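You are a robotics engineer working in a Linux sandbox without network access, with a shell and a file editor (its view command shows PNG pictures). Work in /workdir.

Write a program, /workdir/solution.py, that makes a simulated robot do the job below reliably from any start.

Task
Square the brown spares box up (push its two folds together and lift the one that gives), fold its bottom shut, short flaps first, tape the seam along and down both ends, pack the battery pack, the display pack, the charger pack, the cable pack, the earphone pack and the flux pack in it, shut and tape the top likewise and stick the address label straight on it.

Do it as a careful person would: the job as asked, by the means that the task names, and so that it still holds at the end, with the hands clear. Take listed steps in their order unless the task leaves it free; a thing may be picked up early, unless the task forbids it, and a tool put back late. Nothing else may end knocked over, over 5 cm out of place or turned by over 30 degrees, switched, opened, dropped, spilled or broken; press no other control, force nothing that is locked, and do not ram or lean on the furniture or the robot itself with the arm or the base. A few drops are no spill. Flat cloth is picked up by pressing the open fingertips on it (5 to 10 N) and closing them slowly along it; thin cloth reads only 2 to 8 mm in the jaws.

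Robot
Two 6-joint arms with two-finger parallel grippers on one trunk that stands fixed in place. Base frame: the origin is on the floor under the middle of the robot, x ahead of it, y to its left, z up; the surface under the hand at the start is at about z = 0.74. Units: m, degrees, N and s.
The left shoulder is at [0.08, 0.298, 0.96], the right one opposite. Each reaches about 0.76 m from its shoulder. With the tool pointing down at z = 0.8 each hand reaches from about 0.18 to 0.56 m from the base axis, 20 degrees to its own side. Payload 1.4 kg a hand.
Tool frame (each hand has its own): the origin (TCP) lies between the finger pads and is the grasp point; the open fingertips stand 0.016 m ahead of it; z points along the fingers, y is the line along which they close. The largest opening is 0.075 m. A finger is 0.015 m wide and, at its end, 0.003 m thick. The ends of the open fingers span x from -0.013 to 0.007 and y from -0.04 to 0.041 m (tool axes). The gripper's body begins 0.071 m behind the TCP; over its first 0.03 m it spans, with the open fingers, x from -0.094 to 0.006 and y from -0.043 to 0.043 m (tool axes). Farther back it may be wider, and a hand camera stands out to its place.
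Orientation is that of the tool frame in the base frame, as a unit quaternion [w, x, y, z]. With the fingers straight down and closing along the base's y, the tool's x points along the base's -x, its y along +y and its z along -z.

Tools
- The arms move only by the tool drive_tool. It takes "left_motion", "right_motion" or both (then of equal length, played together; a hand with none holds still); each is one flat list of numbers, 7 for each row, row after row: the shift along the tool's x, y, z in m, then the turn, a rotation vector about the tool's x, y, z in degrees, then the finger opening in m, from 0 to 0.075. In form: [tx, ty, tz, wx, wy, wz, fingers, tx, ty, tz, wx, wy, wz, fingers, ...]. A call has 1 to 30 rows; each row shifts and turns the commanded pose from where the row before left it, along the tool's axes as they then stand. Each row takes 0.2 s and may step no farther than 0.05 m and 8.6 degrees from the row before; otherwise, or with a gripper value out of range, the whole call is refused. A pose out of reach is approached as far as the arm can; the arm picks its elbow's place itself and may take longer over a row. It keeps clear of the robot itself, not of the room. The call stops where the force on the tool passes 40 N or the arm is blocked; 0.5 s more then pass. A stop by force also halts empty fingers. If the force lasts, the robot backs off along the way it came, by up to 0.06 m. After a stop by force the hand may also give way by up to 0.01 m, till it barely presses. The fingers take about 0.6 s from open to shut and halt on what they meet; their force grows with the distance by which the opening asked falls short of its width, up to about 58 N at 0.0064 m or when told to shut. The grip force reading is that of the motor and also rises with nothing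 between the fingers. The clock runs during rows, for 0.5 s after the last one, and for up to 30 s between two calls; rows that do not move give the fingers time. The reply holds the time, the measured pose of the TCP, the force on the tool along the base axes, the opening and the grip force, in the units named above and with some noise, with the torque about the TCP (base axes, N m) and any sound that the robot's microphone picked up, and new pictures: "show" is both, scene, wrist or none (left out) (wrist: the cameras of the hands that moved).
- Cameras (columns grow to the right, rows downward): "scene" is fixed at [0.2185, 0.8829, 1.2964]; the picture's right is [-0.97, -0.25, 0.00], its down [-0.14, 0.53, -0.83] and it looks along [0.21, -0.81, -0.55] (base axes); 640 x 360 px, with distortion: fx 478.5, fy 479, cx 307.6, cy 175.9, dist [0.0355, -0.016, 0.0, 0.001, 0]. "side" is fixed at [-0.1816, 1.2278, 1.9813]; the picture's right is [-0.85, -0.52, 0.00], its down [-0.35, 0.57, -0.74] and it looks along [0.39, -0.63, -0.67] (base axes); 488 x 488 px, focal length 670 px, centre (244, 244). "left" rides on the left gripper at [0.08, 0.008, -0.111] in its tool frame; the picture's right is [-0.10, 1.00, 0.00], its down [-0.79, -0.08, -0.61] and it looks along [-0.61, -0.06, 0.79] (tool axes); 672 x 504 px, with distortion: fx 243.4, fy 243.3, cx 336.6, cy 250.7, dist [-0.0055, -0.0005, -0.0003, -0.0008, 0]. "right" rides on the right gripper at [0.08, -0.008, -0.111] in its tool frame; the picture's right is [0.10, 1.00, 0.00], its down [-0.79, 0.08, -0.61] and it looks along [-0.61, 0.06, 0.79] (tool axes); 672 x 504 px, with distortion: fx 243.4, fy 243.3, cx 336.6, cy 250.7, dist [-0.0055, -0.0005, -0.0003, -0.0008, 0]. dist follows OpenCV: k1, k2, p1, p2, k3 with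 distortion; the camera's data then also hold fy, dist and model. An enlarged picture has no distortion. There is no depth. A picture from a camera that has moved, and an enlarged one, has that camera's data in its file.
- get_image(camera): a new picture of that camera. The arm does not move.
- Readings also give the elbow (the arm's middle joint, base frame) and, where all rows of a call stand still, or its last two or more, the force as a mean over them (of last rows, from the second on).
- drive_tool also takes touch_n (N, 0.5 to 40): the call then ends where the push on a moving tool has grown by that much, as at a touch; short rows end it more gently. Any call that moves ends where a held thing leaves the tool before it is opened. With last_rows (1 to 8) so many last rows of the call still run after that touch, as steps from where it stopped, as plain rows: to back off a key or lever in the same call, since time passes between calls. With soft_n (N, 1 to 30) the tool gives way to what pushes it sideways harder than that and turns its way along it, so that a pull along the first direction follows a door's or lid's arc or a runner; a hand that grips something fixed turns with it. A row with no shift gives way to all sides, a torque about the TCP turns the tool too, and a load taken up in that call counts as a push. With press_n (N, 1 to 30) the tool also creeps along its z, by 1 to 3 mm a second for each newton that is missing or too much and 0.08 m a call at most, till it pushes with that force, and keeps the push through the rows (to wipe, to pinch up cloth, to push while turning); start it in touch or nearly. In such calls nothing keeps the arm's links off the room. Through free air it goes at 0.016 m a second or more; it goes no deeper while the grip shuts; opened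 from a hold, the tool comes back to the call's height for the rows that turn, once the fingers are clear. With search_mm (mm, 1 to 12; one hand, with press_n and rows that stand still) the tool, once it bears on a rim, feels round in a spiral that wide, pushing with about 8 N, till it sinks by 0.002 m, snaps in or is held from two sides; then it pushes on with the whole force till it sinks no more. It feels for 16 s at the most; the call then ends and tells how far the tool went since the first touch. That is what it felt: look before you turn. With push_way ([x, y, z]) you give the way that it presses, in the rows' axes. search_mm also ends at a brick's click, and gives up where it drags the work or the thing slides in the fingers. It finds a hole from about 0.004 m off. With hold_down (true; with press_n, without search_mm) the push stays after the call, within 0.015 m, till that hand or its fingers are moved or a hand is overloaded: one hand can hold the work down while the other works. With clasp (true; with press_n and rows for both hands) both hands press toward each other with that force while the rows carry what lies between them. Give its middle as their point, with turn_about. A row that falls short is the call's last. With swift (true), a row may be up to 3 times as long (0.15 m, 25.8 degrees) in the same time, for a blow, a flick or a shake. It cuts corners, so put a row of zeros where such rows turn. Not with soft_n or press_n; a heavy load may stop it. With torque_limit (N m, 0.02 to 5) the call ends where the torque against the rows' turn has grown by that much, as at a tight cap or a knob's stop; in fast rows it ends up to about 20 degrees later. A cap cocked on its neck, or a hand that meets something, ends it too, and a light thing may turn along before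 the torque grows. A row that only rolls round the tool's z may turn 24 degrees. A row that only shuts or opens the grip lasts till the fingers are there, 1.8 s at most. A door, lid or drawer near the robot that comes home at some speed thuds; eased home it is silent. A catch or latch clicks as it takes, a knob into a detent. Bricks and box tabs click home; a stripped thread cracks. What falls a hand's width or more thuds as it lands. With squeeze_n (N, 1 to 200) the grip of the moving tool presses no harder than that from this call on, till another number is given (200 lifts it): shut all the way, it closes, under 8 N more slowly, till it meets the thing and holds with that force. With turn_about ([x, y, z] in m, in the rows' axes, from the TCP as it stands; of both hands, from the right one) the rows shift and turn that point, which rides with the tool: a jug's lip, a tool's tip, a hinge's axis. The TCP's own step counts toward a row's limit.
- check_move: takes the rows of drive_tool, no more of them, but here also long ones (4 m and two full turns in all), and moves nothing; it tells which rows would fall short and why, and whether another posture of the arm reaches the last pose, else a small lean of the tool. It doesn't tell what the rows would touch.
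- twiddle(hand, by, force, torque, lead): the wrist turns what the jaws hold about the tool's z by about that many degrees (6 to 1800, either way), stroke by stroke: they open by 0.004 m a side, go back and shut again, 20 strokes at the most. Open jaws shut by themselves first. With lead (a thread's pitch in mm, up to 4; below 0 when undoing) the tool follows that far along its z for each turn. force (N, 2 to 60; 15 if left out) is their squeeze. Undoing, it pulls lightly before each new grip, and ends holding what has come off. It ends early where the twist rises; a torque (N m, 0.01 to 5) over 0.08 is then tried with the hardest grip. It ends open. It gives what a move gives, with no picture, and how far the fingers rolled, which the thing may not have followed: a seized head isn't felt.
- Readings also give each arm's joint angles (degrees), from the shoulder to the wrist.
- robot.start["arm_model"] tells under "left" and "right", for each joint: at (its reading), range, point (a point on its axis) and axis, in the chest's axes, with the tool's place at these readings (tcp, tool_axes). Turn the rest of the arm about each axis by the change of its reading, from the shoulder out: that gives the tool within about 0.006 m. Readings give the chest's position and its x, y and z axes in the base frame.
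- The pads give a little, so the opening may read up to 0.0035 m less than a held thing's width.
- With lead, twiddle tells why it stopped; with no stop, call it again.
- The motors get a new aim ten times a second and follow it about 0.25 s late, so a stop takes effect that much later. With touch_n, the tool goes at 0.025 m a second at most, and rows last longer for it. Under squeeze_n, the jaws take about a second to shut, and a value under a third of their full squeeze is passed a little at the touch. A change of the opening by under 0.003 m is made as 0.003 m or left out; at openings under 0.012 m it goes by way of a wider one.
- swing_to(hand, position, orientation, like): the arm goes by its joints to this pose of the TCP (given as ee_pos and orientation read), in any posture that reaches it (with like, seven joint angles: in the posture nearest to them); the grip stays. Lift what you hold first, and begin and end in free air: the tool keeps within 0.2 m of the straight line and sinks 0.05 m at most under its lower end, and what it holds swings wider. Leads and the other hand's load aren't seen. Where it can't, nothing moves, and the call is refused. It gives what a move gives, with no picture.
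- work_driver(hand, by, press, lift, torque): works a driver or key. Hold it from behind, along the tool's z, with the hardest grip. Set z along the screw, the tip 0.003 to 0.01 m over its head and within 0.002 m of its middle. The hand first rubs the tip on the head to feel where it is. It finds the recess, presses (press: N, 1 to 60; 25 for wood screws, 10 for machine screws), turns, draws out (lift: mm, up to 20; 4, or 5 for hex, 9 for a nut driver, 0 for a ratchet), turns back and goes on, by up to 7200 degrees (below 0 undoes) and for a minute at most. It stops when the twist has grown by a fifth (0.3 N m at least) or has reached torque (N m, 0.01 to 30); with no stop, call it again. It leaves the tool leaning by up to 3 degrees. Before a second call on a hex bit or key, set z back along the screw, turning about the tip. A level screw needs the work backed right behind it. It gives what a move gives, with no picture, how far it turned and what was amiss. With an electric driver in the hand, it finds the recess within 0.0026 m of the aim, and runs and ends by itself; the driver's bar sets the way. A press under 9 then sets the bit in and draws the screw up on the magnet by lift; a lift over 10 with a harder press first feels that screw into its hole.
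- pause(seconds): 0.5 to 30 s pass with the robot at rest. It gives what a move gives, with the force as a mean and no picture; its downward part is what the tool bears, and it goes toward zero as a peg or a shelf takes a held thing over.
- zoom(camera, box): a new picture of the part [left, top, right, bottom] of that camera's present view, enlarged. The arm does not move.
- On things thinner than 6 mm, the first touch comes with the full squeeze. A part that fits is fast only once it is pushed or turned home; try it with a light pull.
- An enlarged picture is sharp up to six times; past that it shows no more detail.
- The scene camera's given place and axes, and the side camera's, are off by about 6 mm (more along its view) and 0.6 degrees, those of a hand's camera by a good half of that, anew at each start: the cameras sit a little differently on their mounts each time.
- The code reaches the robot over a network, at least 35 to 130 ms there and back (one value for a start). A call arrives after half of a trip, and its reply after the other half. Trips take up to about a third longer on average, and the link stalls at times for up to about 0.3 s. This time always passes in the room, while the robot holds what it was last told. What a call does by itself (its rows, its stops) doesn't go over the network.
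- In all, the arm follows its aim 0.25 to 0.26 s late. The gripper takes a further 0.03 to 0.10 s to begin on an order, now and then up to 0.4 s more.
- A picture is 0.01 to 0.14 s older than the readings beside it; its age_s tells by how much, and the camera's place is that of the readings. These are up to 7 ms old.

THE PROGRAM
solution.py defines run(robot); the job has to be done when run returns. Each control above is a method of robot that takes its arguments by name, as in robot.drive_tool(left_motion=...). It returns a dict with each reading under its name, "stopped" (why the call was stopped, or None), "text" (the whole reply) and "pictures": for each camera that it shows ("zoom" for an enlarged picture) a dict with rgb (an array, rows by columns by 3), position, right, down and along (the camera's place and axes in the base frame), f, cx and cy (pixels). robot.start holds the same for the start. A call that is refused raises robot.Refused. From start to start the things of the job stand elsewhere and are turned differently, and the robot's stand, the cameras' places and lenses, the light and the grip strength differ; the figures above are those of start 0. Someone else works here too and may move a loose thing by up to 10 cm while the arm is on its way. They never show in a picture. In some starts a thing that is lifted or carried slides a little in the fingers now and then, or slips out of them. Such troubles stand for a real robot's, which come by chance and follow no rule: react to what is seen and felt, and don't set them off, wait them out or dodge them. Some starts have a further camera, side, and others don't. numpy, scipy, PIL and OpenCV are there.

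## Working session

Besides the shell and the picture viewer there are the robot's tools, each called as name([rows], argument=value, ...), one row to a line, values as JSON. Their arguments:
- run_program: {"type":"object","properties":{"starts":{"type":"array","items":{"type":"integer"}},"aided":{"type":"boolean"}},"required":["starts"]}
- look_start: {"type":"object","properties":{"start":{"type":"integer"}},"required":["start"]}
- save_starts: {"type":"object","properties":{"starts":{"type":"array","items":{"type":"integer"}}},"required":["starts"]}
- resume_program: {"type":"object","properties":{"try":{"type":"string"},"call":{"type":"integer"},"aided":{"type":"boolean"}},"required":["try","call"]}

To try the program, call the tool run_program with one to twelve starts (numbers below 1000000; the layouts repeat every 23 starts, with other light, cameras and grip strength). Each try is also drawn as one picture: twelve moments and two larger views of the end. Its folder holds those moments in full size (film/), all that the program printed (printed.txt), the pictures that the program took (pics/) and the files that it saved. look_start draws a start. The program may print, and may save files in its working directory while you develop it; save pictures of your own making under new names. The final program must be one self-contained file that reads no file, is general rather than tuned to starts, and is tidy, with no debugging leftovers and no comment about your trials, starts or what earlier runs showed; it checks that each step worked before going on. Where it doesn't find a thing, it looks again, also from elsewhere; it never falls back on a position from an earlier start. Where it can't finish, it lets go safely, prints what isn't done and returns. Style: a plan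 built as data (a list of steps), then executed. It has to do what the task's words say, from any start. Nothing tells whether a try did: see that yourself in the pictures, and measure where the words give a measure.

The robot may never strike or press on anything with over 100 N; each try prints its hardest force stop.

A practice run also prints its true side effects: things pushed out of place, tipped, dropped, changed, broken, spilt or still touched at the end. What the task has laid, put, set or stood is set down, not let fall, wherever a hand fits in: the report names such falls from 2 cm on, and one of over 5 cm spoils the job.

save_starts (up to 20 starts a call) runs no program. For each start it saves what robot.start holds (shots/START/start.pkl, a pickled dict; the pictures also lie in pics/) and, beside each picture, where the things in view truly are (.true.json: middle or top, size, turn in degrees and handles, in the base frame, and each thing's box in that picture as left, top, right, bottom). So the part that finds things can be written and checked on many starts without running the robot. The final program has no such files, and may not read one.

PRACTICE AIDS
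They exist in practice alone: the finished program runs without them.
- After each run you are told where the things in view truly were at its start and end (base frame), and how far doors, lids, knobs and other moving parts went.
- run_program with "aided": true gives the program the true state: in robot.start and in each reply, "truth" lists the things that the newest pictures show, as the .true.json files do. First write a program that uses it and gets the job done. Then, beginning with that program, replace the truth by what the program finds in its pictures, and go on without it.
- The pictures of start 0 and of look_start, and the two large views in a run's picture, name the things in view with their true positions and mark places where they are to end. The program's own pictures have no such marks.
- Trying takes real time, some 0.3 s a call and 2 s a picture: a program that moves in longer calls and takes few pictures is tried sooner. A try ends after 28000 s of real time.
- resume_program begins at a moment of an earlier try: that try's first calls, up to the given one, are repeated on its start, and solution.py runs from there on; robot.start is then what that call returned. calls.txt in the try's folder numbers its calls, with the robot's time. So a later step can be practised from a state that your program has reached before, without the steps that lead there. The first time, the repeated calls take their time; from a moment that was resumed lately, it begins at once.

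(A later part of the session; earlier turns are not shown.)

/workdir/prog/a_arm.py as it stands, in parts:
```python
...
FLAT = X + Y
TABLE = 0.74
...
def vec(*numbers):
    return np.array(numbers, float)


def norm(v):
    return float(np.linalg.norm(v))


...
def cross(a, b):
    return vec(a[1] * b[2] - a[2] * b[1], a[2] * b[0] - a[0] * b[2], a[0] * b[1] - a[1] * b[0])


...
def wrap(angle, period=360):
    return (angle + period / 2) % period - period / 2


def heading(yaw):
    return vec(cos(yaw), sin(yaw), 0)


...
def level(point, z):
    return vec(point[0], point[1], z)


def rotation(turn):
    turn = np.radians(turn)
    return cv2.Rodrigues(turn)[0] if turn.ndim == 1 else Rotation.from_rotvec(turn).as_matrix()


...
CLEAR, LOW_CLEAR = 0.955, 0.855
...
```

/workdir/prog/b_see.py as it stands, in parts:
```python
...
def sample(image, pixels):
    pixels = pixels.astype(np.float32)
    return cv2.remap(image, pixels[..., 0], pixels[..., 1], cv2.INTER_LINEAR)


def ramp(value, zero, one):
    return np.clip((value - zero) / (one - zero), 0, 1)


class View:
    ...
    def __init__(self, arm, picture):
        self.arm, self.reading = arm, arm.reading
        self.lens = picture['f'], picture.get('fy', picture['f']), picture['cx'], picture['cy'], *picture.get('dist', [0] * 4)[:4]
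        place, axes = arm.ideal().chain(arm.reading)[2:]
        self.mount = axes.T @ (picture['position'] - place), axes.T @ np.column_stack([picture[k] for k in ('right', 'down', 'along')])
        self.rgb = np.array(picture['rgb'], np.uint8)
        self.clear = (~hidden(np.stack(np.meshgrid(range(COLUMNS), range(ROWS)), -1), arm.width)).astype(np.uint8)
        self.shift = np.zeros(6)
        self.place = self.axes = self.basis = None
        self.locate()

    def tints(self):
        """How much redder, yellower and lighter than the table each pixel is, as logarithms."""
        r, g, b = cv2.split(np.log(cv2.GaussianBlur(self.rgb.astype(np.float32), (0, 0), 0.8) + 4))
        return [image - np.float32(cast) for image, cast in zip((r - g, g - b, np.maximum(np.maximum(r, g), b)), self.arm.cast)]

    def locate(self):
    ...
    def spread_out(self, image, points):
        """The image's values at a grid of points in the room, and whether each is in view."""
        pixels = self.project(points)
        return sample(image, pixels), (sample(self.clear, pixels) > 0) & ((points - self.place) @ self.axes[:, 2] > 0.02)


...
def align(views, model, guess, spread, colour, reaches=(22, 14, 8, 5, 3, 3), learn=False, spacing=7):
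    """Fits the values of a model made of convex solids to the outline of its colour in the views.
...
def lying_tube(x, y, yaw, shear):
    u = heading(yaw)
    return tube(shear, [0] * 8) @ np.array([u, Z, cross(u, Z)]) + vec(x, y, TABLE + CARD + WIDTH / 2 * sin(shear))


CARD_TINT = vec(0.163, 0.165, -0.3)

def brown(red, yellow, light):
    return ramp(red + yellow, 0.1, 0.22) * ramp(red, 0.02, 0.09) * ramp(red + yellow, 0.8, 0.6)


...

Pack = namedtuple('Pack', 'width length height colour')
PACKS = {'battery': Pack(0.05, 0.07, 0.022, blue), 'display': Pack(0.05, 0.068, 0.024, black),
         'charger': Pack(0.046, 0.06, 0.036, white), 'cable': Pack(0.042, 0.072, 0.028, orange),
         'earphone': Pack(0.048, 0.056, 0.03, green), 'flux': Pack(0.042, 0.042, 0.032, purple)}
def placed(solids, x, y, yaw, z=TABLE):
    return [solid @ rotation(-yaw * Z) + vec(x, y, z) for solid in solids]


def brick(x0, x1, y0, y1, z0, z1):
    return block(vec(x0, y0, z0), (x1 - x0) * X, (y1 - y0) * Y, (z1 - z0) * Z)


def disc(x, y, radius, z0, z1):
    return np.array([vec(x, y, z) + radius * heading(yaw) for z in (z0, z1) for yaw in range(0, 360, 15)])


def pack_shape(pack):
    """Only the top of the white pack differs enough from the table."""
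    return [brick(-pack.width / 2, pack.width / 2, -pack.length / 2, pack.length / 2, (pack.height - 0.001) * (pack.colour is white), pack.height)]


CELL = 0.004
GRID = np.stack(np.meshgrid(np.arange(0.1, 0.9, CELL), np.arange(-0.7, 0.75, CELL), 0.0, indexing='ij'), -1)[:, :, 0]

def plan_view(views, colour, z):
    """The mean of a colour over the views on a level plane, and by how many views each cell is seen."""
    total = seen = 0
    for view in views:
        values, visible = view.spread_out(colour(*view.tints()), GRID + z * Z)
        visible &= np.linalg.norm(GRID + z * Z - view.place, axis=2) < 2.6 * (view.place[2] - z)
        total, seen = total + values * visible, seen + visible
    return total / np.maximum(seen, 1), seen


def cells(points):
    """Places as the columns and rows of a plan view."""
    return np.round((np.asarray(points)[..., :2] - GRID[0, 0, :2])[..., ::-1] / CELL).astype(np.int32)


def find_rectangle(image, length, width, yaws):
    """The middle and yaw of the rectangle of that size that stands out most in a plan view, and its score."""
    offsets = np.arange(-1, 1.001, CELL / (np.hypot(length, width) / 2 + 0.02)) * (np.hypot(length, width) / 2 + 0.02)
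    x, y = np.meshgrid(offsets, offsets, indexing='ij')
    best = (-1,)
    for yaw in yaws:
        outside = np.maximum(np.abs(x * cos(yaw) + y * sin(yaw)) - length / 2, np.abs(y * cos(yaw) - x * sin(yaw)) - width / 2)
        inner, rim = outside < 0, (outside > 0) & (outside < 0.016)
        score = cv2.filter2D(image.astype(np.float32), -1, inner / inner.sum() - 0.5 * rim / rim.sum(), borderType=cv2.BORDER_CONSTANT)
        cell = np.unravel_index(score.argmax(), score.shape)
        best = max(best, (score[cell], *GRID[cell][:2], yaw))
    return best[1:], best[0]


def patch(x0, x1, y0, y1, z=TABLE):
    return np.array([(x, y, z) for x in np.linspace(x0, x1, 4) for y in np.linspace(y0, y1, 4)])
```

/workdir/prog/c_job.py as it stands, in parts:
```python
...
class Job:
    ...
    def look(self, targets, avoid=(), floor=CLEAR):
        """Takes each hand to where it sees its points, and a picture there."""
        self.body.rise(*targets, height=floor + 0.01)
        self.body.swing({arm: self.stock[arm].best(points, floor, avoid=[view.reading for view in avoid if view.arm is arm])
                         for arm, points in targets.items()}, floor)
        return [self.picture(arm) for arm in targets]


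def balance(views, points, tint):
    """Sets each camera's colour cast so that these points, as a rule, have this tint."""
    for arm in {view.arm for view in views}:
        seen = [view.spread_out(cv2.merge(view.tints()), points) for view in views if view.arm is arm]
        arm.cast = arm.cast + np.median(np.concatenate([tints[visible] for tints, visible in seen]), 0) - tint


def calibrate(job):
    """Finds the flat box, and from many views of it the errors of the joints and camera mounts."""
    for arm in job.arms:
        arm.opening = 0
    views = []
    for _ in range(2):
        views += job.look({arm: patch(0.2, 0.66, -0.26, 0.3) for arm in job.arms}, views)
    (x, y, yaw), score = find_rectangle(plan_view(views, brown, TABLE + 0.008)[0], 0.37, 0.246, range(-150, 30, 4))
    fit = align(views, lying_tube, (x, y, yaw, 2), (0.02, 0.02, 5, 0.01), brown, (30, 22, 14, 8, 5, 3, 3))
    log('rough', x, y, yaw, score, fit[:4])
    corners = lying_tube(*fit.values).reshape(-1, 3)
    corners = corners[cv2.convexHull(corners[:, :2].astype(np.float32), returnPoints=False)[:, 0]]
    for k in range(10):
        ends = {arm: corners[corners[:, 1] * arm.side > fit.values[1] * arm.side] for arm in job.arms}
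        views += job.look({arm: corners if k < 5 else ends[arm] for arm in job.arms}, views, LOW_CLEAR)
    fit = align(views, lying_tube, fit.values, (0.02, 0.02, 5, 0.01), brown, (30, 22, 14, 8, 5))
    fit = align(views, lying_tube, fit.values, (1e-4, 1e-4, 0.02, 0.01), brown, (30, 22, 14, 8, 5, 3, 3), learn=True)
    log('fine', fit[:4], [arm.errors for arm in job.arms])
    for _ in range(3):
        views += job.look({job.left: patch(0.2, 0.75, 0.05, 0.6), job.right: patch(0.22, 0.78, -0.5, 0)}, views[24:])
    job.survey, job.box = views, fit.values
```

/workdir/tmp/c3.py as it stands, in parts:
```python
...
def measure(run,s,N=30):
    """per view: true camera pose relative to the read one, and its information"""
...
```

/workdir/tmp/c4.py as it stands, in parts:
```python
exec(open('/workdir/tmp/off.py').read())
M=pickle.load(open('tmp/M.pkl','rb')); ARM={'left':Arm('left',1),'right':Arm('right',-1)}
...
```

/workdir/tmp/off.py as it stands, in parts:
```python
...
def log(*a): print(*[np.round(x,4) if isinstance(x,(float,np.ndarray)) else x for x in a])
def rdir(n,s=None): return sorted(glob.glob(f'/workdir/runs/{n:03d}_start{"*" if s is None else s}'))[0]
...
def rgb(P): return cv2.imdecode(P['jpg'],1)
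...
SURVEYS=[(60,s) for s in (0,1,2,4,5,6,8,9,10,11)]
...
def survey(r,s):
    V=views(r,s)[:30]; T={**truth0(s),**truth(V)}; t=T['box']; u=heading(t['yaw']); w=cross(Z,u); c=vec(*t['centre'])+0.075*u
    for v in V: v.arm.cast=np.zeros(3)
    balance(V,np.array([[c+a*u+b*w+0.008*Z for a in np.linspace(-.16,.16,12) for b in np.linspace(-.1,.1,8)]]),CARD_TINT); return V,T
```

View /workdir/tmp/m.png

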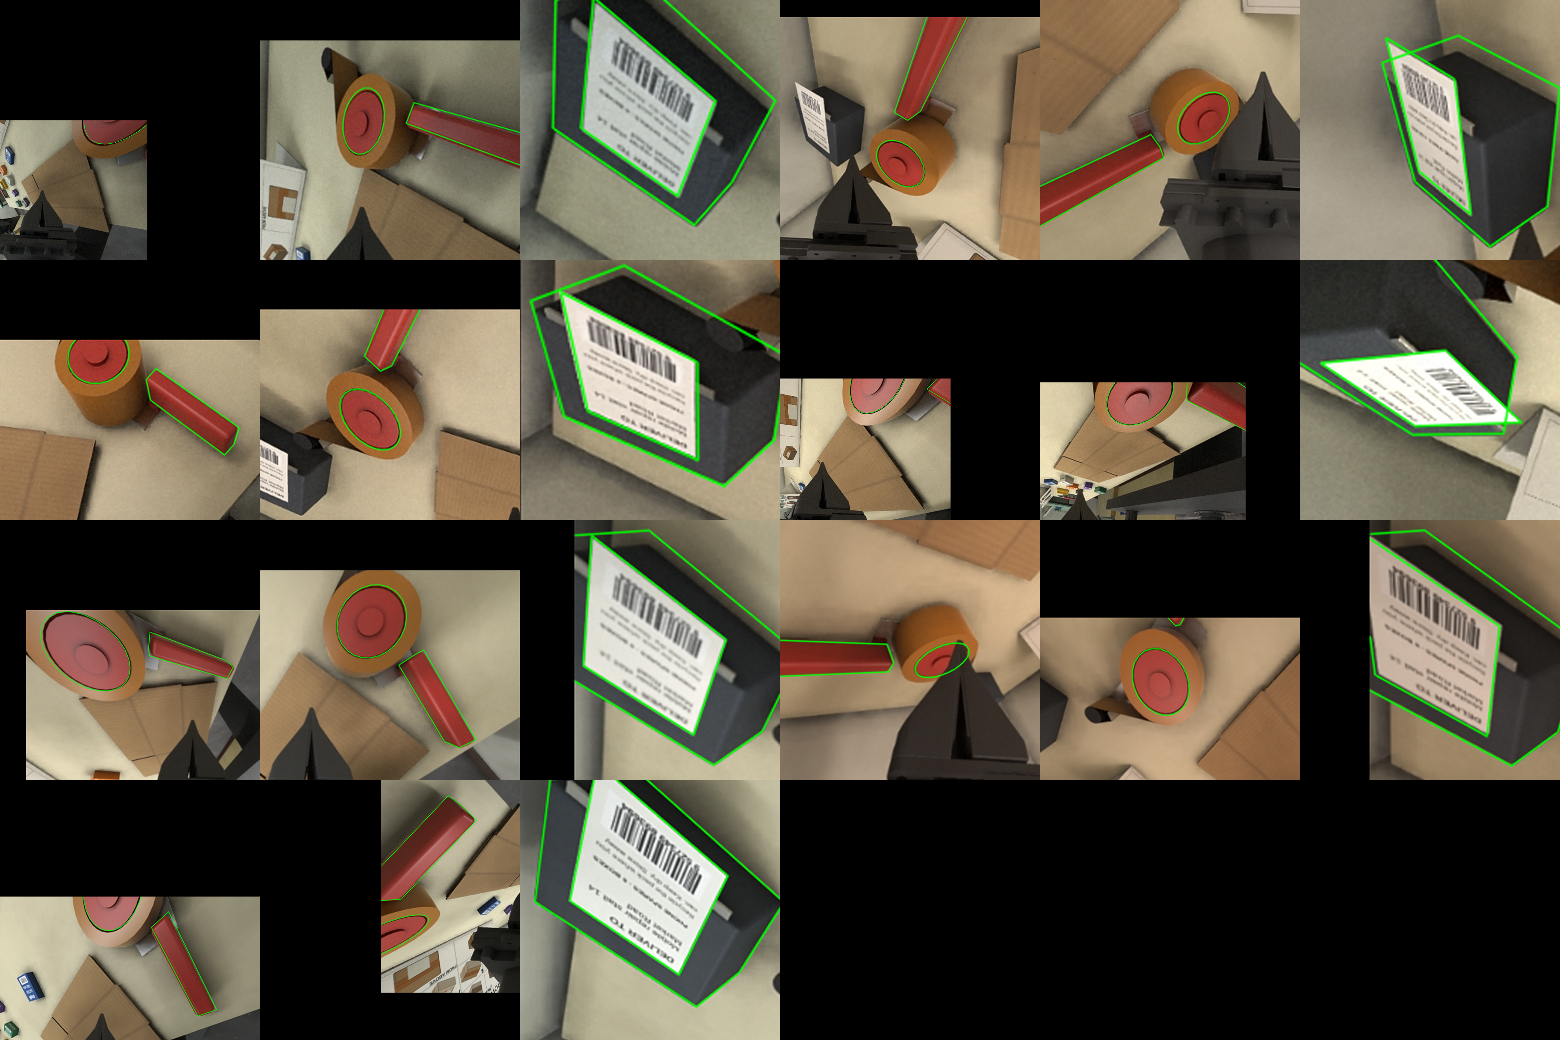

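```bash
cd /workdir && python3 - <<'E'
p='prog/b_see.py'; s=open(p).read()
s=s.replace('''CELL = 0.004''','''GUN_SHAPE = [brick(-0.15, -0.021, -0.0293, -0.0094, 0.0155, 0.044), disc(0.039, 0.0075, 0.038, 0.054, 0.055)]
LABEL_SHAPE = [brick(-0.0382, 0.0382, -0.0574, 0.0574, 0.0755, 0.0758)]

CELL = 0.004''')
a=s.index("def plan_view"); b=s.index("def patch")
s=s[:a]+'''def plan_view(views, colour, z):
    """The mean of a colour over the views, on a level plane."""
    total = seen = 0
    for view in views:
        values, visible = view.spread_out(colour(*view.tints()), GRID + z * Z)
        weight = visible * ramp(np.linalg.norm(GRID + z * Z - view.place, axis=2) / (view.place[2] - z), 3.5, 1.5)
        total, seen = total + values * weight, seen + weight
    return (total / np.maximum(seen, 0.3)).astype(np.float32)


def cells(points):
    """Places as the columns and rows of a plan view."""
    return (np.asarray(points)[..., :2] - GRID[0, 0, :2])[..., ::-1] / CELL


def footprint(solids, margin=0.0, shape=GRID.shape[:2]):
    """The cells of a plan view that lie under the solids."""
    mask = np.ones(shape, np.uint8)
    for solid in solids:
        cv2.fillConvexPoly(mask, cv2.convexHull(np.round(cells(solid) * 8).astype(np.int32)), 0, shift=3)
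    return cv2.distanceTransform(mask, cv2.DIST_L2, 5) * CELL <= margin


def find_shape(image, shape, yaws):
    """The place and yaw at which a shape stands out most in a plan view, and how much."""
    half, best = int(np.linalg.norm(np.concatenate(shape) * FLAT, axis=1).max() / CELL) + 6, (-1,)
    for yaw in yaws:
        inner, outer = (footprint(placed(shape, *GRID[half, half, :2], yaw), margin, (2 * half + 1,) * 2) for margin in (0, 0.016))
        rim = outer & ~inner
        score = cv2.filter2D(image, -1, inner / inner.sum() - 0.6 * rim / rim.sum(), borderType=cv2.BORDER_CONSTANT)
        cell = np.unravel_index(score.argmax(), score.shape)
        best = max(best, (score[cell], *GRID[cell][:2], yaw))
    return vec(*best[1:]), best[0]


def find_edge(image, places, inward, half):
    """The one of these places where a straight edge of the image's bright part lies, and the way inward."""
    def contrast(line):
        place, way = line
        points = place + np.linspace(-half, half, 80)[:, None] * cross(Z, way)
        return np.diff(sample(image, cells([points - 0.008 * way, points + 0.008 * way])), axis=0).sum()
    return max(((place, heading(inward + turn)) for place in places for turn in range(-10, 11)), key=contrast)


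'''+s[b:]
open(p,'w').write(s)
p='prog/c_job.py'; s=open(p).read()
a=s.index("def calibrate(job)")
s=s[:a]+'''def find(views, shape, colour, region, yaws):
    """The place and yaw of a thing that lies on the table within the region, or None."""
    top = np.concatenate(shape)[:, 2].max()
    guess, score = find_shape(plan_view(views, colour, TABLE + top) * region, shape, yaws)
    size = np.ptp(np.concatenate(shape), axis=0)
    turns = (0, 90) if 0 < abs(size[0] - size[1]) < 0.016 else (0,)
    fit = max((align(views, lambda *pose: placed(shape, *pose), guess + turn * Z, (0.015, 0.015, 15), colour, (12, 8, 5, 3, 3), spacing=4)
               for turn in turns), key=lambda fit: fit.share)
    log('find', colour.__name__, guess, score, fit.values, fit.share, fit.count)
    return fit.values if score > 0.12 and fit.share > 0.5 and fit.count > 15 else None


def calibrate(job):
    """Finds the flat box, and from many views of it the errors of the joints and camera mounts."""
    for arm in job.arms:
        arm.opening = 0
    views, middle = [], patch(0.2, 0.66, -0.26, 0.3)
    for _ in range(2):
        views += job.look({arm: middle for arm in job.arms}, views)
    balance(views, lambda view: view.tints()[:, 440:500, 300:400], GRIPPER_TINT)
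    rough = find_shape(plan_view(views, brown, TABLE + 0.008), lying_tube(0, 0, 0, 2), range(-150, 30, 4))[0]
    fit = align(views, lying_tube, (*rough, 2), (0.02, 0.02, 5, 0.01), brown, (30, 22, 14, 8, 5, 3, 3))
    log('rough', rough, fit[:4])
    corners = lying_tube(*fit.values).reshape(-1, 3)
    corners = corners[cv2.convexHull(corners[:, :2].astype(np.float32), returnPoints=False)[:, 0]]
    for k in range(10):
        ends = {arm: corners[corners[:, 1] * arm.side > fit.values[1] * arm.side] for arm in job.arms}
        views += job.look({arm: corners if k < 5 else ends[arm] for arm in job.arms}, views, LOW_CLEAR)
    inside = placed([patch(-0.15, 0.15, -0.09, 0.09, 0.008)], *fit.values[:3])[0][None]
    balance(views, lambda view: view.tints_at(inside), CARD_TINT)
    fit = align(views, lying_tube, fit.values, (0.02, 0.02, 5, 0.01), brown, (30, 22, 14, 8, 5))
    fit = align(views, lying_tube, fit.values, (1e-4, 1e-4, 0.02, 0.01), brown, (30, 22, 14, 8, 5, 3, 3), learn=True)
    log('fine', fit[:4])
    job.survey, job.box = views, fit.values


def map_table(job, views):
    top = plan_view(views, cream, TABLE)
    near, way = find_edge(top, [vec(x, 0, 0) for x in np.arange(0.11, 0.48, 0.002)], 0, 0.42)
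    side, left = find_edge(top, [near + 0.3 * way + y * Y for y in np.arange(-0.64, -0.3, 0.002)], 90, 0.27)
    depth = (GRID - near) @ way
    job.edge, job.wall, job.table = near[0], side[1], (depth > 0) & (depth < 0.65) & ((GRID - side) @ left > 0)
    job.gun = find(views, GUN_SHAPE, scarlet, job.table & (GRID[..., 1] < 0.1), range(-180, 180, 8))
    job.label = find(views, LABEL_SHAPE, white, job.table & (GRID[..., 1] < job.wall + 0.26), range(-180, 0, 10))
    loose = job.table & (GRID[..., 1] > job.wall + 0.25) & ~footprint(placed(GUN_SHAPE, *job.gun), 0.04) & (depth < 0.5)
    job.packs = {name: find(views, pack_shape(pack), pack.colour, loose, range(0, 180, 15)) for name, pack in PACKS.items()}
'''
a=s.index("def balance"); b=s.index("def find(")
s=s[:a]+'''def balance(views, measure, tint):
    """Sets each camera's colour cast so that what is measured in its views has this tint, as a rule."""
    for arm in {view.arm for view in views}:
        arm.cast = arm.cast + np.median(np.hstack([measure(view).reshape(3, -1) for view in views if view.arm is arm]), 1) - tint


'''+s[b:]
open(p,'w').write(s)
p='prog/b_see.py'; s=open(p).read()
s=s.replace('''        return [image - np.float32(cast) for image, cast in zip((r - g, g - b, np.maximum(np.maximum(r, g), b)), self.arm.cast)]
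''','''        return np.stack([r - g, g - b, np.maximum(np.maximum(r, g), b)]) - self.arm.cast.astype(np.float32)[:, None, None]

    def tints_at(self, points):
        tints, visible = self.spread_out(cv2.merge(list(self.tints())), points)
        return tints[visible].T
''')
s=s.replace("CARD_TINT = vec(0.163, 0.165, -0.3)","CARD_TINT, GRIPPER_TINT = vec(0.163, 0.165, -0.3), vec(-0.04, -0.12, -1.5)")
open(p,'w').write(s)
p='tmp/off.py'; s=open(p).read()
s=s.replace("balance(V,np.array([[c+a*u+b*w+0.008*Z for a in np.linspace(-.16,.16,12) for b in np.linspace(-.1,.1,8)]]),CARD_TINT)","P=np.array([[c+a*u+b*w+0.008*Z for a in np.linspace(-.15,.15,4) for b in np.linspace(-.09,.09,4)]]); balance(V,lambda v:v.tints_at(P),CARD_TINT)")
open('tmp/off.py','w').write(s)
E
cat > tmp/t.py <<'E'
exec(open('/workdir/tmp/off.py').read())
class J: pass
for r,s in SURVEYS:
    V,T=survey(r,s); job=J(); L=[]; log=lambda *a:L.append(a); t=time.time(); map_table(job,V)
    est=vec(*map(float,[l for l in open(rdir(r,s)+'/log.txt') if 'fine' in l][0].split('([')[1].split(']')[0].split())); b=T['box']; c=vec(*b['centre'])+0.075*heading(b['yaw'])
    o=f'{s} e={job.edge:.3f} w={job.wall:.3f} t={time.time()-t:.0f}'
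    for l,n in zip(L,['red tape gun','address label']+[k+' pack' for k in PACKS]):
        p=rotation(Z*(est[2]-b['yaw']))@(vec(*T[n]['centre'])-c)*FLAT+level(est,0); e=l[4]-vec(p[0],p[1],T[n]['yaw']+est[2]-b['yaw'])
        o+=f" |{n[:3]} {e[0]*1000:.0f},{e[1]*1000:.0f},{wrap(e[2],90 if 'flux' in n else 180):.0f} s{l[3]:.2f} {l[5]:.2f}"
    print(o)
P=[(round(norm((vec(*t['centre'])-(0.06,0.3,0))*FLAT),3),s,n[:4],t['centre'][:2]) for s in range(23) for n,t in truth0(s).items() if n.endswith(' pack')]
print(sorted(P)[-12:],sum(p[0]>0.49 for p in P),len(P),sum(p[3][0]<0.27 for p in P))
E
python3 tmp/t.py
```

```text
0 e=0.278 w=-0.491 t=9 |red -4,1,-1 s0.71 0.90 |add -4,-2,-1 s0.85 0.99 |bat -13,3,90 s0.67 0.42 |dis -4,-10,89 s0.42 0.41 |cha 1,-0,-0 s0.82 0.93 |cab -12,-12,76 s0.62 0.33 |ear 2,0,-0 s0.73 0.86 |flu 2,1,-0 s0.67 0.88
1 e=0.188 w=-0.532 t=9 |red -3,1,-0 s0.70 0.92 |add -3,-2,-1 s0.81 1.00 |bat 1,-1,-0 s0.65 0.93 |dis -6,-13,89 s0.59 0.51 |cha -0,-0,0 s0.77 0.92 |cab 19,-12,89 s0.51 0.36 |ear 2,-1,-0 s0.65 0.92 |flu 1,-1,-0 s0.72 0.93
2 e=0.288 w=-0.544 t=8 |red -0,-0,1 s0.74 0.93 |add 1,1,0 s0.83 0.99 |bat -1,2,0 s0.60 0.86 |dis -36,357,-83 s0.40 0.28 |cha -3,3,0 s0.79 0.97 |cab -17,19,1 s0.59 0.45 |ear -3,3,0 s0.66 0.88 |flu -1,2,0 s0.66 0.90
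4 e=0.188 w=-0.436 t=8 |red -4,3,-1 s0.70 0.91 |add -3,-1,-1 s0.84 0.96 |bat 4,1,-0 s0.69 0.87 |dis 6,-20,-1 s0.60 0.44 |cha 3,0,-1 s0.80 0.97 |cab 18,-15,89 s0.50 0.26 |ear 1,2,-0 s0.60 0.90 |flu 2,1,-0 s0.71 0.89
5 e=0.280 w=-0.536 t=9 |red -3,2,0 s0.71 0.93 |add -3,-1,-0 s0.83 0.98 |bat -12,-6,-89 s0.70 0.44 |dis -30,-21,13 s0.58 0.27 |cha 1,1,-1 s0.82 0.95 |cab 4,-19,-90 s0.54 0.32 |ear 1,1,0 s0.63 0.93 |flu 2,0,-1 s0.70 0.90
6 e=0.180 w=-0.535 t=8 |red -2,2,-0 s0.69 0.91 |add -0,0,-0 s0.82 0.98 |bat 0,1,-0 s0.66 0.81 |dis -9,6,-88 s0.46 0.30 |cha -1,1,0 s0.82 0.93 |cab 2,-23,0 s0.62 0.43 |ear -0,1,-0 s0.60 0.88 |flu 1,-0,-0 s0.64 0.88
8 e=0.220 w=-0.492 t=8 |red 1,2,0 s0.69 0.88 |add 4,1,0 s0.85 1.00 |bat -14,-4,-89 s0.64 0.44 |dis -14,-0,-90 s0.40 0.30 |cha -4,1,0 s0.79 0.93 |cab -3,1,-0 s0.50 0.87 |ear -3,2,0 s0.66 0.93 |flu -2,3,1 s0.68 0.87
9 e=0.340 w=-0.440 t=8 |red -1,4,-0 s0.70 0.89 |add 1,3,-0 s0.84 0.99 |bat -5,-15,90 s0.66 0.48 |dis -188,381,12 s0.46 0.37 |cha 0,1,1 s0.75 0.92 |cab -8,-7,-25 s0.57 0.33 |ear -6,1,-90 s0.65 0.49 |flu -0,1,-0 s0.71 0.86
10 e=0.180 w=-0.482 t=8 |red -2,3,0 s0.71 0.91 |add 2,1,0 s0.75 0.99 |bat -1,0,0 s0.63 0.93 |dis 96,301,-5 s0.49 0.33 |cha 0,-1,0 s0.78 0.91 |cab -19,-9,-90 s0.57 0.32 |ear -12,-13,-0 s0.68 0.48 |flu 0,-0,0 s0.68 0.92
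11 e=0.330 w=-0.435 t=8 |red -4,1,-0 s0.68 0.92 |add -4,-2,-1 s0.85 0.99 |bat 2,0,0 s0.68 0.90 |dis -11,-3,-90 s0.47 0.33 |cha 1,1,0 s0.83 0.97 |cab -23,-2,-0 s0.58 0.47 |ear -222,425,18 s0.65 0.22 |flu 2,1,1 s0.71 0.87
[(0.618, 2, 'cabl', [0.645, 0.102]), (0.62, 19, 'cabl', [0.678, 0.253]), (0.625, 22, 'flux', [0.638, 0.062]), (0.63, 5, 'disp', [0.687, 0.363]), (0.634, 13, 'char', [0.68, 0.431]), (0.64, 19, 'disp', [0.696, 0.367]), (0.642, 14, 'cabl', [0.7, 0.348]), (0.646, 2, 'earp', [0.701, 0.378]), (0.651, 11, 'earp', [0.711, 0.288]), (0.652, 9, 'disp', [0.71, 0.351]), (0.656, 9, 'char', [0.708, 0.2]), (0.721, 22, 'earp', [0.63, -0.141])] 54 138 10
```

```bash
cd /workdir && python3 - <<'E'
p='prog/c_job.py'; s=open(p).read()
a=s.index("def find("); b=s.index("def calibrate")
s=s[:a]+'''def find(views, shape, colour, region, yaws):
    """The place and yaw of a thing that lies on the table within the region, or None."""
    low, high = np.concatenate(shape).min(0), np.concatenate(shape).max(0)
    body = printed(colour) if low[2] == 0 else colour
    image = plan_view(views, body, TABLE + high[2]) * region
    if body is not colour:
        tinted = cv2.GaussianBlur(plan_view(views, colour, TABLE + high[2] / 2), (0, 0), 0.015 / CELL)
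        image = image * plan_view(views, body, TABLE + 0.003) * ramp(tinted, 0.05, 0.25)
    for _ in range(3):
        guess, score = find_shape(image, shape, yaws)
        turns = (0, 90) if 0 < abs((high - low) @ (X - Y)) < 0.035 else (0,)
        fit = max((align(views, lambda *pose: placed(shape, *pose), guess + turn * Z, (0.015, 0.015, 20), body, (20, 14, 8, 5, 3, 3), spacing=4)
                   for turn in turns), key=lambda fit: fit.share)
        log('find', colour.__name__, guess, score, fit.values, fit.share, fit.count)
        if score > 0.15 and fit.share > 0.6 and fit.count > 15:
            return fit.values
        image = image * ~footprint(placed(shape, *guess), 0.01)
    return None


'''+s[b:]
s=s.replace("& (depth < 0.5)","& (depth < 0.5) & (GRID[..., 1] < 0.63)")
open(p,'w').write(s)
p='prog/b_see.py'; s=open(p).read()
s=s.replace('''Pack = namedtuple''','''def printed(colour):
    """A colour together with the white print on it."""
    def both(red, yellow, light):
        return np.maximum(colour(red, yellow, light), ramp(np.hypot(red, yellow), 0.07, 0.13) * (1 - brown(red, yellow, light)) * ramp(light, -0.9, -0.6))
    return both


Pack = namedtuple''')
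open(p,'w').write(s)
E
cat > tmp/t.py <<'E'
exec(open('/workdir/tmp/off.py').read())
class J: pass
for r,s in SURVEYS:
    V,T=survey(r,s); job=J(); L={}; log=lambda *a:L.setdefault(a[1],[]).append(a); t=time.time(); map_table(job,V)
    est=vec(*map(float,[l for l in open(rdir(r,s)+'/log.txt') if 'fine' in l][0].split('([')[1].split(']')[0].split())); b=T['box']; c=vec(*b['centre'])+0.075*heading(b['yaw'])
    o=f'{s} t={time.time()-t:.0f}'
    for ls,n in zip(list(L.values())[2:],[k+' pack' for k in PACKS]):
        l=ls[-1]; p=rotation(Z*(est[2]-b['yaw']))@(vec(*T[n]['centre'])-c)*FLAT+level(est,0); e=l[4]-vec(p[0],p[1],T[n]['yaw']+est[2]-b['yaw'])
        o+=f" |{n[:3]}{len(ls)} {norm((l[2]-p)*FLAT)*1000:.0f}: {norm(e*FLAT)*1000:.0f},{wrap(e[2],90 if 'flux' in n else 180):.0f} s{l[3]:.2f} {l[5]:.2f}"
    print(o)
E
python3 tmp/t.py
```

```text
0 t=17 |bat1 2: 2,-0 s0.82 0.89 |dis1 1: 2,-0 s0.77 0.90 |cha1 99: 104,-29 s0.66 0.83 |cab1 281: 282,-18 s0.81 0.90 |ear1 115: 115,-54 s0.82 0.95
1 t=17 |bat1 2: 1,-0 s0.87 0.96 |dis1 3: 2,-0 s0.78 0.86 |cha1 288: 288,-83 s0.55 0.86 |cab1 82: 80,-18 s0.81 0.91 |ear1 164: 164,15 s0.86 0.98
2 t=15 |bat1 3: 3,-0 s0.82 0.93 |dis1 7: 2,1 s0.76 0.83 |cha1 343: 347,-46 s0.67 0.90 |cab1 285: 284,53 s0.79 0.89 |ear1 176: 177,55 s0.82 0.97
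4 t=15 |bat1 4: 4,-0 s0.76 0.91 |dis1 5: 4,-1 s0.79 0.85 |cha1 109: 112,41 s0.56 0.88 |cab1 175: 174,-25 s0.85 0.95 |ear1 101: 102,21 s0.86 0.93
5 t=15 |bat1 2: 2,0 s0.84 0.97 |dis1 3: 4,-0 s0.75 0.77 |cha1 237: 240,-15 s0.64 0.93 |cab1 267: 268,54 s0.82 0.94 |ear1 301: 301,-32 s0.87 0.97
6 t=15 |bat1 1: 1,-0 s0.81 0.86 |dis1 3: 1,-1 s0.73 0.86 |cha1 132: 132,-49 s0.62 0.84 |cab1 109: 110,31 s0.85 0.93 |ear1 298: 298,64 s0.83 0.96
8 t=14 |bat1 2: 2,1 s0.83 0.96 |dis1 3: 1,0 s0.80 0.91 |cha1 113: 115,-88 s0.54 0.86 |cab1 127: 126,84 s0.84 0.95 |ear1 103: 105,85 s0.87 0.95
9 t=14 |bat1 4: 2,-0 s0.81 0.98 |dis1 4: 1,0 s0.73 0.87 |cha1 295: 297,9 s0.58 0.84 |cab1 170: 168,47 s0.79 0.95 |ear1 109: 108,-28 s0.85 0.93
10 t=15 |bat1 1: 1,0 s0.80 0.96 |dis1 3: 0,0 s0.80 0.83 |cha1 391: 393,-28 s0.59 0.86 |cab1 286: 287,63 s0.85 0.94 |ear1 147: 146,12 s0.86 0.96
11 t=15 |bat1 0: 2,0 s0.81 0.94 |dis1 4: 2,0 s0.76 0.89 |cha1 196: 197,-69 s0.66 0.89 |cab1 155: 157,66 s0.81 0.87 |ear1 209: 209,-48 s0.80 0.91
```

```bash
cd /workdir && python3 - <<'E'
p='prog/b_see.py'; s=open(p).read()
s=s.replace('''        r, g, b = cv2.split(np.log(cv2.GaussianBlur(self.rgb.astype(np.float32), (0, 0), 0.8) + 4))
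        return np.stack([r - g, g - b, np.maximum(np.maximum(r, g), b)]) - self.arm.cast.astype(np.float32)[:, None, None]
''','''        return self.logs - self.arm.cast.astype(np.float32)[:, None, None]
''')
s=s.replace('''        self.clear = (~hidden''','''        r, g, b = cv2.split(np.log(cv2.GaussianBlur(self.rgb.astype(np.float32), (0, 0), 0.8) + 4))
        self.logs = np.stack([r - g, g - b, np.maximum(np.maximum(r, g), b)])
        self.clear = (~hidden''')
s=s.replace('''    return np.clip((value - zero) / (one - zero), 0, 1)''','''    return np.clip((value - zero) * (1 / (one - zero)), 0, 1)''').replace("np.hypot(red","cv2.magnitude(red")
open(p,'w').write(s)
E
cat > tmp/t.py <<'E'
exec(open('/workdir/tmp/off.py').read())
class J: pass
for r,s in SURVEYS:
    V,T=survey(r,s); job=J(); L={}; log=lambda *a:L.setdefault(a[1],[]).append(a); t=time.time(); map_table(job,V)
    est=vec(*map(float,[l for l in open(rdir(r,s)+'/log.txt') if 'fine' in l][0].split('([')[1].split(']')[0].split())); b=T['box']; c=vec(*b['centre'])+0.075*heading(b['yaw'])
    o=f'{s} t={time.time()-t:.0f}'
    for k,pk in PACKS.items():
        n=k+' pack'; ls=L[pk.colour.__name__]
        l=ls[-1]; p=rotation(Z*(est[2]-b['yaw']))@(vec(*T[n]['centre'])-c)*FLAT+level(est,0); e=l[4]-vec(p[0],p[1],T[n]['yaw']+est[2]-b['yaw'])
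        o+=f" |{n[:3]}{len(ls)} {norm((l[2]-p)*FLAT)*1000:.0f}: {norm(e*FLAT)*1000:.0f},{wrap(e[2],90 if 'flux' in n else 180):.0f} s{l[3]:.2f} {l[5]:.2f}"
    print(o)
E
python3 tmp/t.py | cut -d'|' -f1,4-
```

```text
0 t=12 |cha2 3: 1,-0 s0.82 0.93 |cab1 4: 3,-1 s0.66 0.83 |ear1 3: 2,-0 s0.81 0.90 |flu1 1: 2,-0 s0.82 0.95
1 t=13 |cha2 1: 0,0 s0.77 0.92 |cab1 5: 2,-0 s0.55 0.86 |ear1 3: 2,-0 s0.81 0.91 |flu1 1: 1,-0 s0.86 0.98
2 t=10 |cha2 6: 4,1 s0.79 0.97 |cab1 6: 1,1 s0.67 0.90 |ear1 5: 4,0 s0.79 0.89 |flu1 4: 2,0 s0.82 0.97
4 t=11 |cha2 4: 3,-1 s0.80 0.97 |cab1 5: 3,-0 s0.56 0.88 |ear1 3: 3,-0 s0.85 0.95 |flu1 1: 3,-0 s0.86 0.93
5 t=10 |cha2 1: 1,-1 s0.82 0.95 |cab1 4: 1,-0 s0.64 0.93 |ear1 2: 1,0 s0.82 0.94 |flu1 3: 2,-1 s0.87 0.97
6 t=11 |cha2 3: 1,0 s0.82 0.93 |cab1 2: 0,0 s0.62 0.84 |ear1 1: 1,-0 s0.85 0.93 |flu1 1: 1,-0 s0.83 0.96
8 t=11 |cha2 6: 4,0 s0.79 0.93 |cab1 5: 3,0 s0.54 0.86 |ear1 3: 4,0 s0.84 0.95 |flu1 5: 4,1 s0.87 0.95
9 t=10 |cha2 4: 1,1 s0.75 0.92 |cab1 4: 2,-0 s0.58 0.84 |ear1 3: 1,0 s0.79 0.95 |flu1 3: 1,-0 s0.85 0.93
10 t=11 |cha2 3: 1,0 s0.78 0.91 |cab1 2: 1,-0 s0.59 0.86 |ear1 2: 1,0 s0.85 0.94 |flu1 1: 0,0 s0.86 0.96
11 t=10 |cha2 1: 1,0 s0.83 0.97 |cab1 4: 1,-0 s0.66 0.89 |ear1 2: 2,-0 s0.81 0.87 |flu1 2: 2,1 s0.80 0.91
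```

```bash
cd /workdir && cat exp/e10.py exp/e12.py; cat exp/e14.py
```

```text
def boxframe(b):
    t=b.T['box']; c=V(*t['centre']); c[2]=0.74; u=az(t['yaw']); return c,u,cross(Z,u)
def crack(b,aL=35):
    c,u,v=boxframe(b)
    RL=frame(-Z*cosd(aL)+u*sind(aL),-v); RR=frame(-Z+0.05*v,-v)
    tip=lambda h: b.pose(h)[0]+b.pose(h)[1]@TIP
    L=c-0.125*u; Rr=c+0.278*u
    b.move(left=(*tipP(L+0.08*Z,RL),0),right=(*tipP(Rr+0.08*Z,RR),0))
    b.move(left=tipP(L+0.015*Z,RL),right=tipP(Rr+0.015*Z,RR),step=0.015)
    b.move(left=tipP(L-0.002*Z,RL),right=tipP(Rr-0.002*Z,RR),step=0.005)
    zl,zr=tip('left')[2]-0.74,tip('right')[2]-0.74
    b.move(left=tipP(L+(zl+0.001)*Z,RL),right=tipP(Rr+(zr+0.003)*Z,RR),step=0.005)
    L=c-0.112*u+zl*Z; Rr=c+0.264*u+(zr+0.003)*Z
    b.move(left=tipP(L+0.001*Z,RL),right=tipP(Rr,RR),step=0.005)
    def sq(F,z,n,d=0):
        b.move(n=n,left=tipP(L,RL),right=tipP(Rr+z*Z-d*u,RR),push=dict(left=(TIP,F*u-(4+0.3*F)*Z),right=(TIP,-F*u+(0.4+F*-z/0.37)*Z)))
    sq(6,0,2); sq(6,0.03,4)
    for F in (15,28):
        sq(F,0.03,3); b.rep(F,['right']); boxrep(b)
    def arc(ths,Fs,out=0):
        P=[(*tipP(Rr+0.15*((cosd(t)-1)*u+(sind(t)-0.035)*Z)+out*u,RR),0,(TIP,-F*(u*cosd(t*0.4)+Z*sind(t*0.4)))) for t,F in zip(ths,Fs)]
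        Q=[(*tipP(L,RL),0,(TIP,F*u-7*Z)) for F in Fs]
        b.play(dict(left=Q,right=P))
    ths=np.arange(14,96,4.); arc(ths,np.interp(ths,[14,25,60,95],[22,12,6,5])); b.rep('arc'); boxrep(b)
    b.call('pause',seconds=2)
    ths=np.arange(90,30,-6.); arc(ths,np.interp(ths,[30,60,90],[-6,0,2])); boxrep(b)
    arc([34],[0],0.06); boxrep(b)
    return zl,zr
def square(b,zl,zr):
    c,u,v=boxframe(b)
    RL=lambda a: frame(-Z*cosd(a)+u*sind(a),-v)
    g=0.03
    def notch(th,pre,a=None):
        a=a if a is not None else np.interp(th,[0,90,145],[45,40,22])
        z=-Z*cosd(a)-u*sind(a); e=u*cosd(a)-Z*sind(a); w=cosd(th)*u+sind(th)*Z
        K=c+0.11*u+(0.0035+zr)*Z+0.15*w+0.0035*Z+0.0035*u
        G=g+0.003
        up=K-u*G*(cosd(a)+sind(a)/np.tan(np.radians(max(th,90-a))))
        mid=up+e*G/2
        dg=unit(c-0.11*u-K)
        return (*tipP(mid+pre*dg,frame(z+0.15*v,-v)),g)
    th0=b.T['box left wall']['now']
    if th0<10: return
    b.move(left=tipP(c-0.112*u+(zl-0.006)*Z,RL(45)),right=notch(th0,-0.05))
    b.move(right=notch(th0,0.01),step=0.008); b.rep('nest'); boxrep(b)
    b.play(dict(right=[notch(t,0.012) for t in np.arange(th0,116,4)])); b.rep('116'); boxrep(b)
    p,R,_=notch(116,0.012); b.move(right=(p-0.005*Z,R))
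    b.move(left=tipP(c-0.112*u+(zl+0.003)*Z,RL(45))); b.move(left=tipP(c-0.26*u+0.09*Z,RL(45)),step=0.02); boxrep(b)
    def press(t):
        p,R,_=notch(t,0.006); return p-0.007*Z,R,g
    b.play(dict(right=[press(t) for t in np.arange(116,146,3)])); b.rep('145',['right']); boxrep(b)
    b.call('pause',seconds=7)
    b.play(dict(right=[press(t) for t in np.arange(142,100,-4)]+[notch(t,0) for t in (100,96,92)]+[notch(90,-d) for d in(0.02,0.04,0.06)])); boxrep(b)
def run(robot):
    b=B(robot); zl,zr=crack(b); square(b,zl,zr)
def boxframe(b):
    t=b.T['box']; c=V(*t['centre']); c[2]=0.74; u=az(t['yaw']); return c,u,cross(Z,u)
def run(robot):
    b=B(robot); c,u,v=boxframe(b)
    def H(s): return frame(s*u*0.75-0.62*Z+0.3*v,-v)
    m=c+0.0785*Z-0.033*v
    def both(m,gap,F=0,**k):
        b.move(left=(*tipP(m-(0.1135+gap)*u,H(1)),0),right=(*tipP(m+(0.1135+gap)*u,H(-1)),0),push=dict(left=(TIP,F*u),right=(TIP,-F*u)),**k)
    both(m+0.03*Z,0.04); both(m,0.012,step=0.02); both(m,0,step=0.005); both(m,0,4,n=3); b.rep('clasp'); boxrep(b)
    for z in(0.03,0.06,0.09,0.12): both(m+z*Z,0,4,step=0.01); boxrep(b)
    b.rep('up'); b.zoom('side',m+0.1*Z,0.3)
    both(m+0.12*Z,0,2,n=3); boxrep(b);both(m+0.12*Z,0,0.5,n=3); boxrep(b)
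def run(robot):
    b=B(robot)
    hinge=0.909; c=V(0.42,0.03,hinge); u=az(-72); v=cross(Z,u)
    def P(s,d,z,g,skew=0,w=0):
        R=rot(Z,skew)@frame(-Z+0.3*v,-v); return (*tipP(c+s*d*u+z*Z+w*v,R),g)
    b.move(left=P(-1,0.111,0.055,0),right=P(1,0.111,0.055,0),step=0.01)
    b.move(left=P(-1,0.111,0.055,0,62),right=P(1,0.111,0.055,0,62),turn=5); b.rep('skew'); look(b)
    b.call('pause',seconds=5)
    b.move(left=P(-1,0.111,0.055,0,5),right=P(1,0.111,0.055,0,5),turn=5); b.move(left=P(-1,0.111,0.044,0,5),right=P(1,0.111,0.044,0,5),step=0.005); look(b)
    b.move(left=P(-1,0.111,0.044,0.04),right=P(1,0.111,0.044,0.04),n=3); b.move(left=P(-1,0.111,0.1,0.04),right=P(1,0.111,0.1,0.04)); look(b)
    t=b.T['box inside']; c=V(*t['top']); c[2]=hinge; u=az(t['yaw']); u*=-np.sign(u[1]); v=cross(Z,u)
    def F(s,phi,r,tilt=28,out=0):
        R=frame(-Z*cosd(tilt)-s*u*sind(tilt),s*u)
        return (*tipP(c+s*u*(0.11+out-r*sind(phi))+Z*r*cosd(phi),R),0.075)
    b.move(left=F(-1,0,0.1,out=0.03),right=F(1,0,0.1,out=0.03))
    b.move(left=F(-1,0,0.06,out=0.025),right=F(1,0,0.06,out=0.025)); b.rep('pre'); look(b)
    for a,e in((0,45),(45,90),(90,136)):
        ph=np.arange(a,e,7.5)+7.5
        b.play({h:[F(s,p,np.interp(p,[0,60,140],[0.06,0.058,0.05])) for p in ph] for h,s in(('left',-1),('right',1))}); b.rep(e); look(b)
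    b.call('pause',seconds=6)
    b.play({h:[F(s,p,0.05) for p in (130,115,100,85,70,55,40)] for h,s in(('left',-1),('right',1))}); look(b)
    b.move(left=F(-1,0,0.1,out=0.03),right=F(1,0,0.1,out=0.03)); look(b)
```

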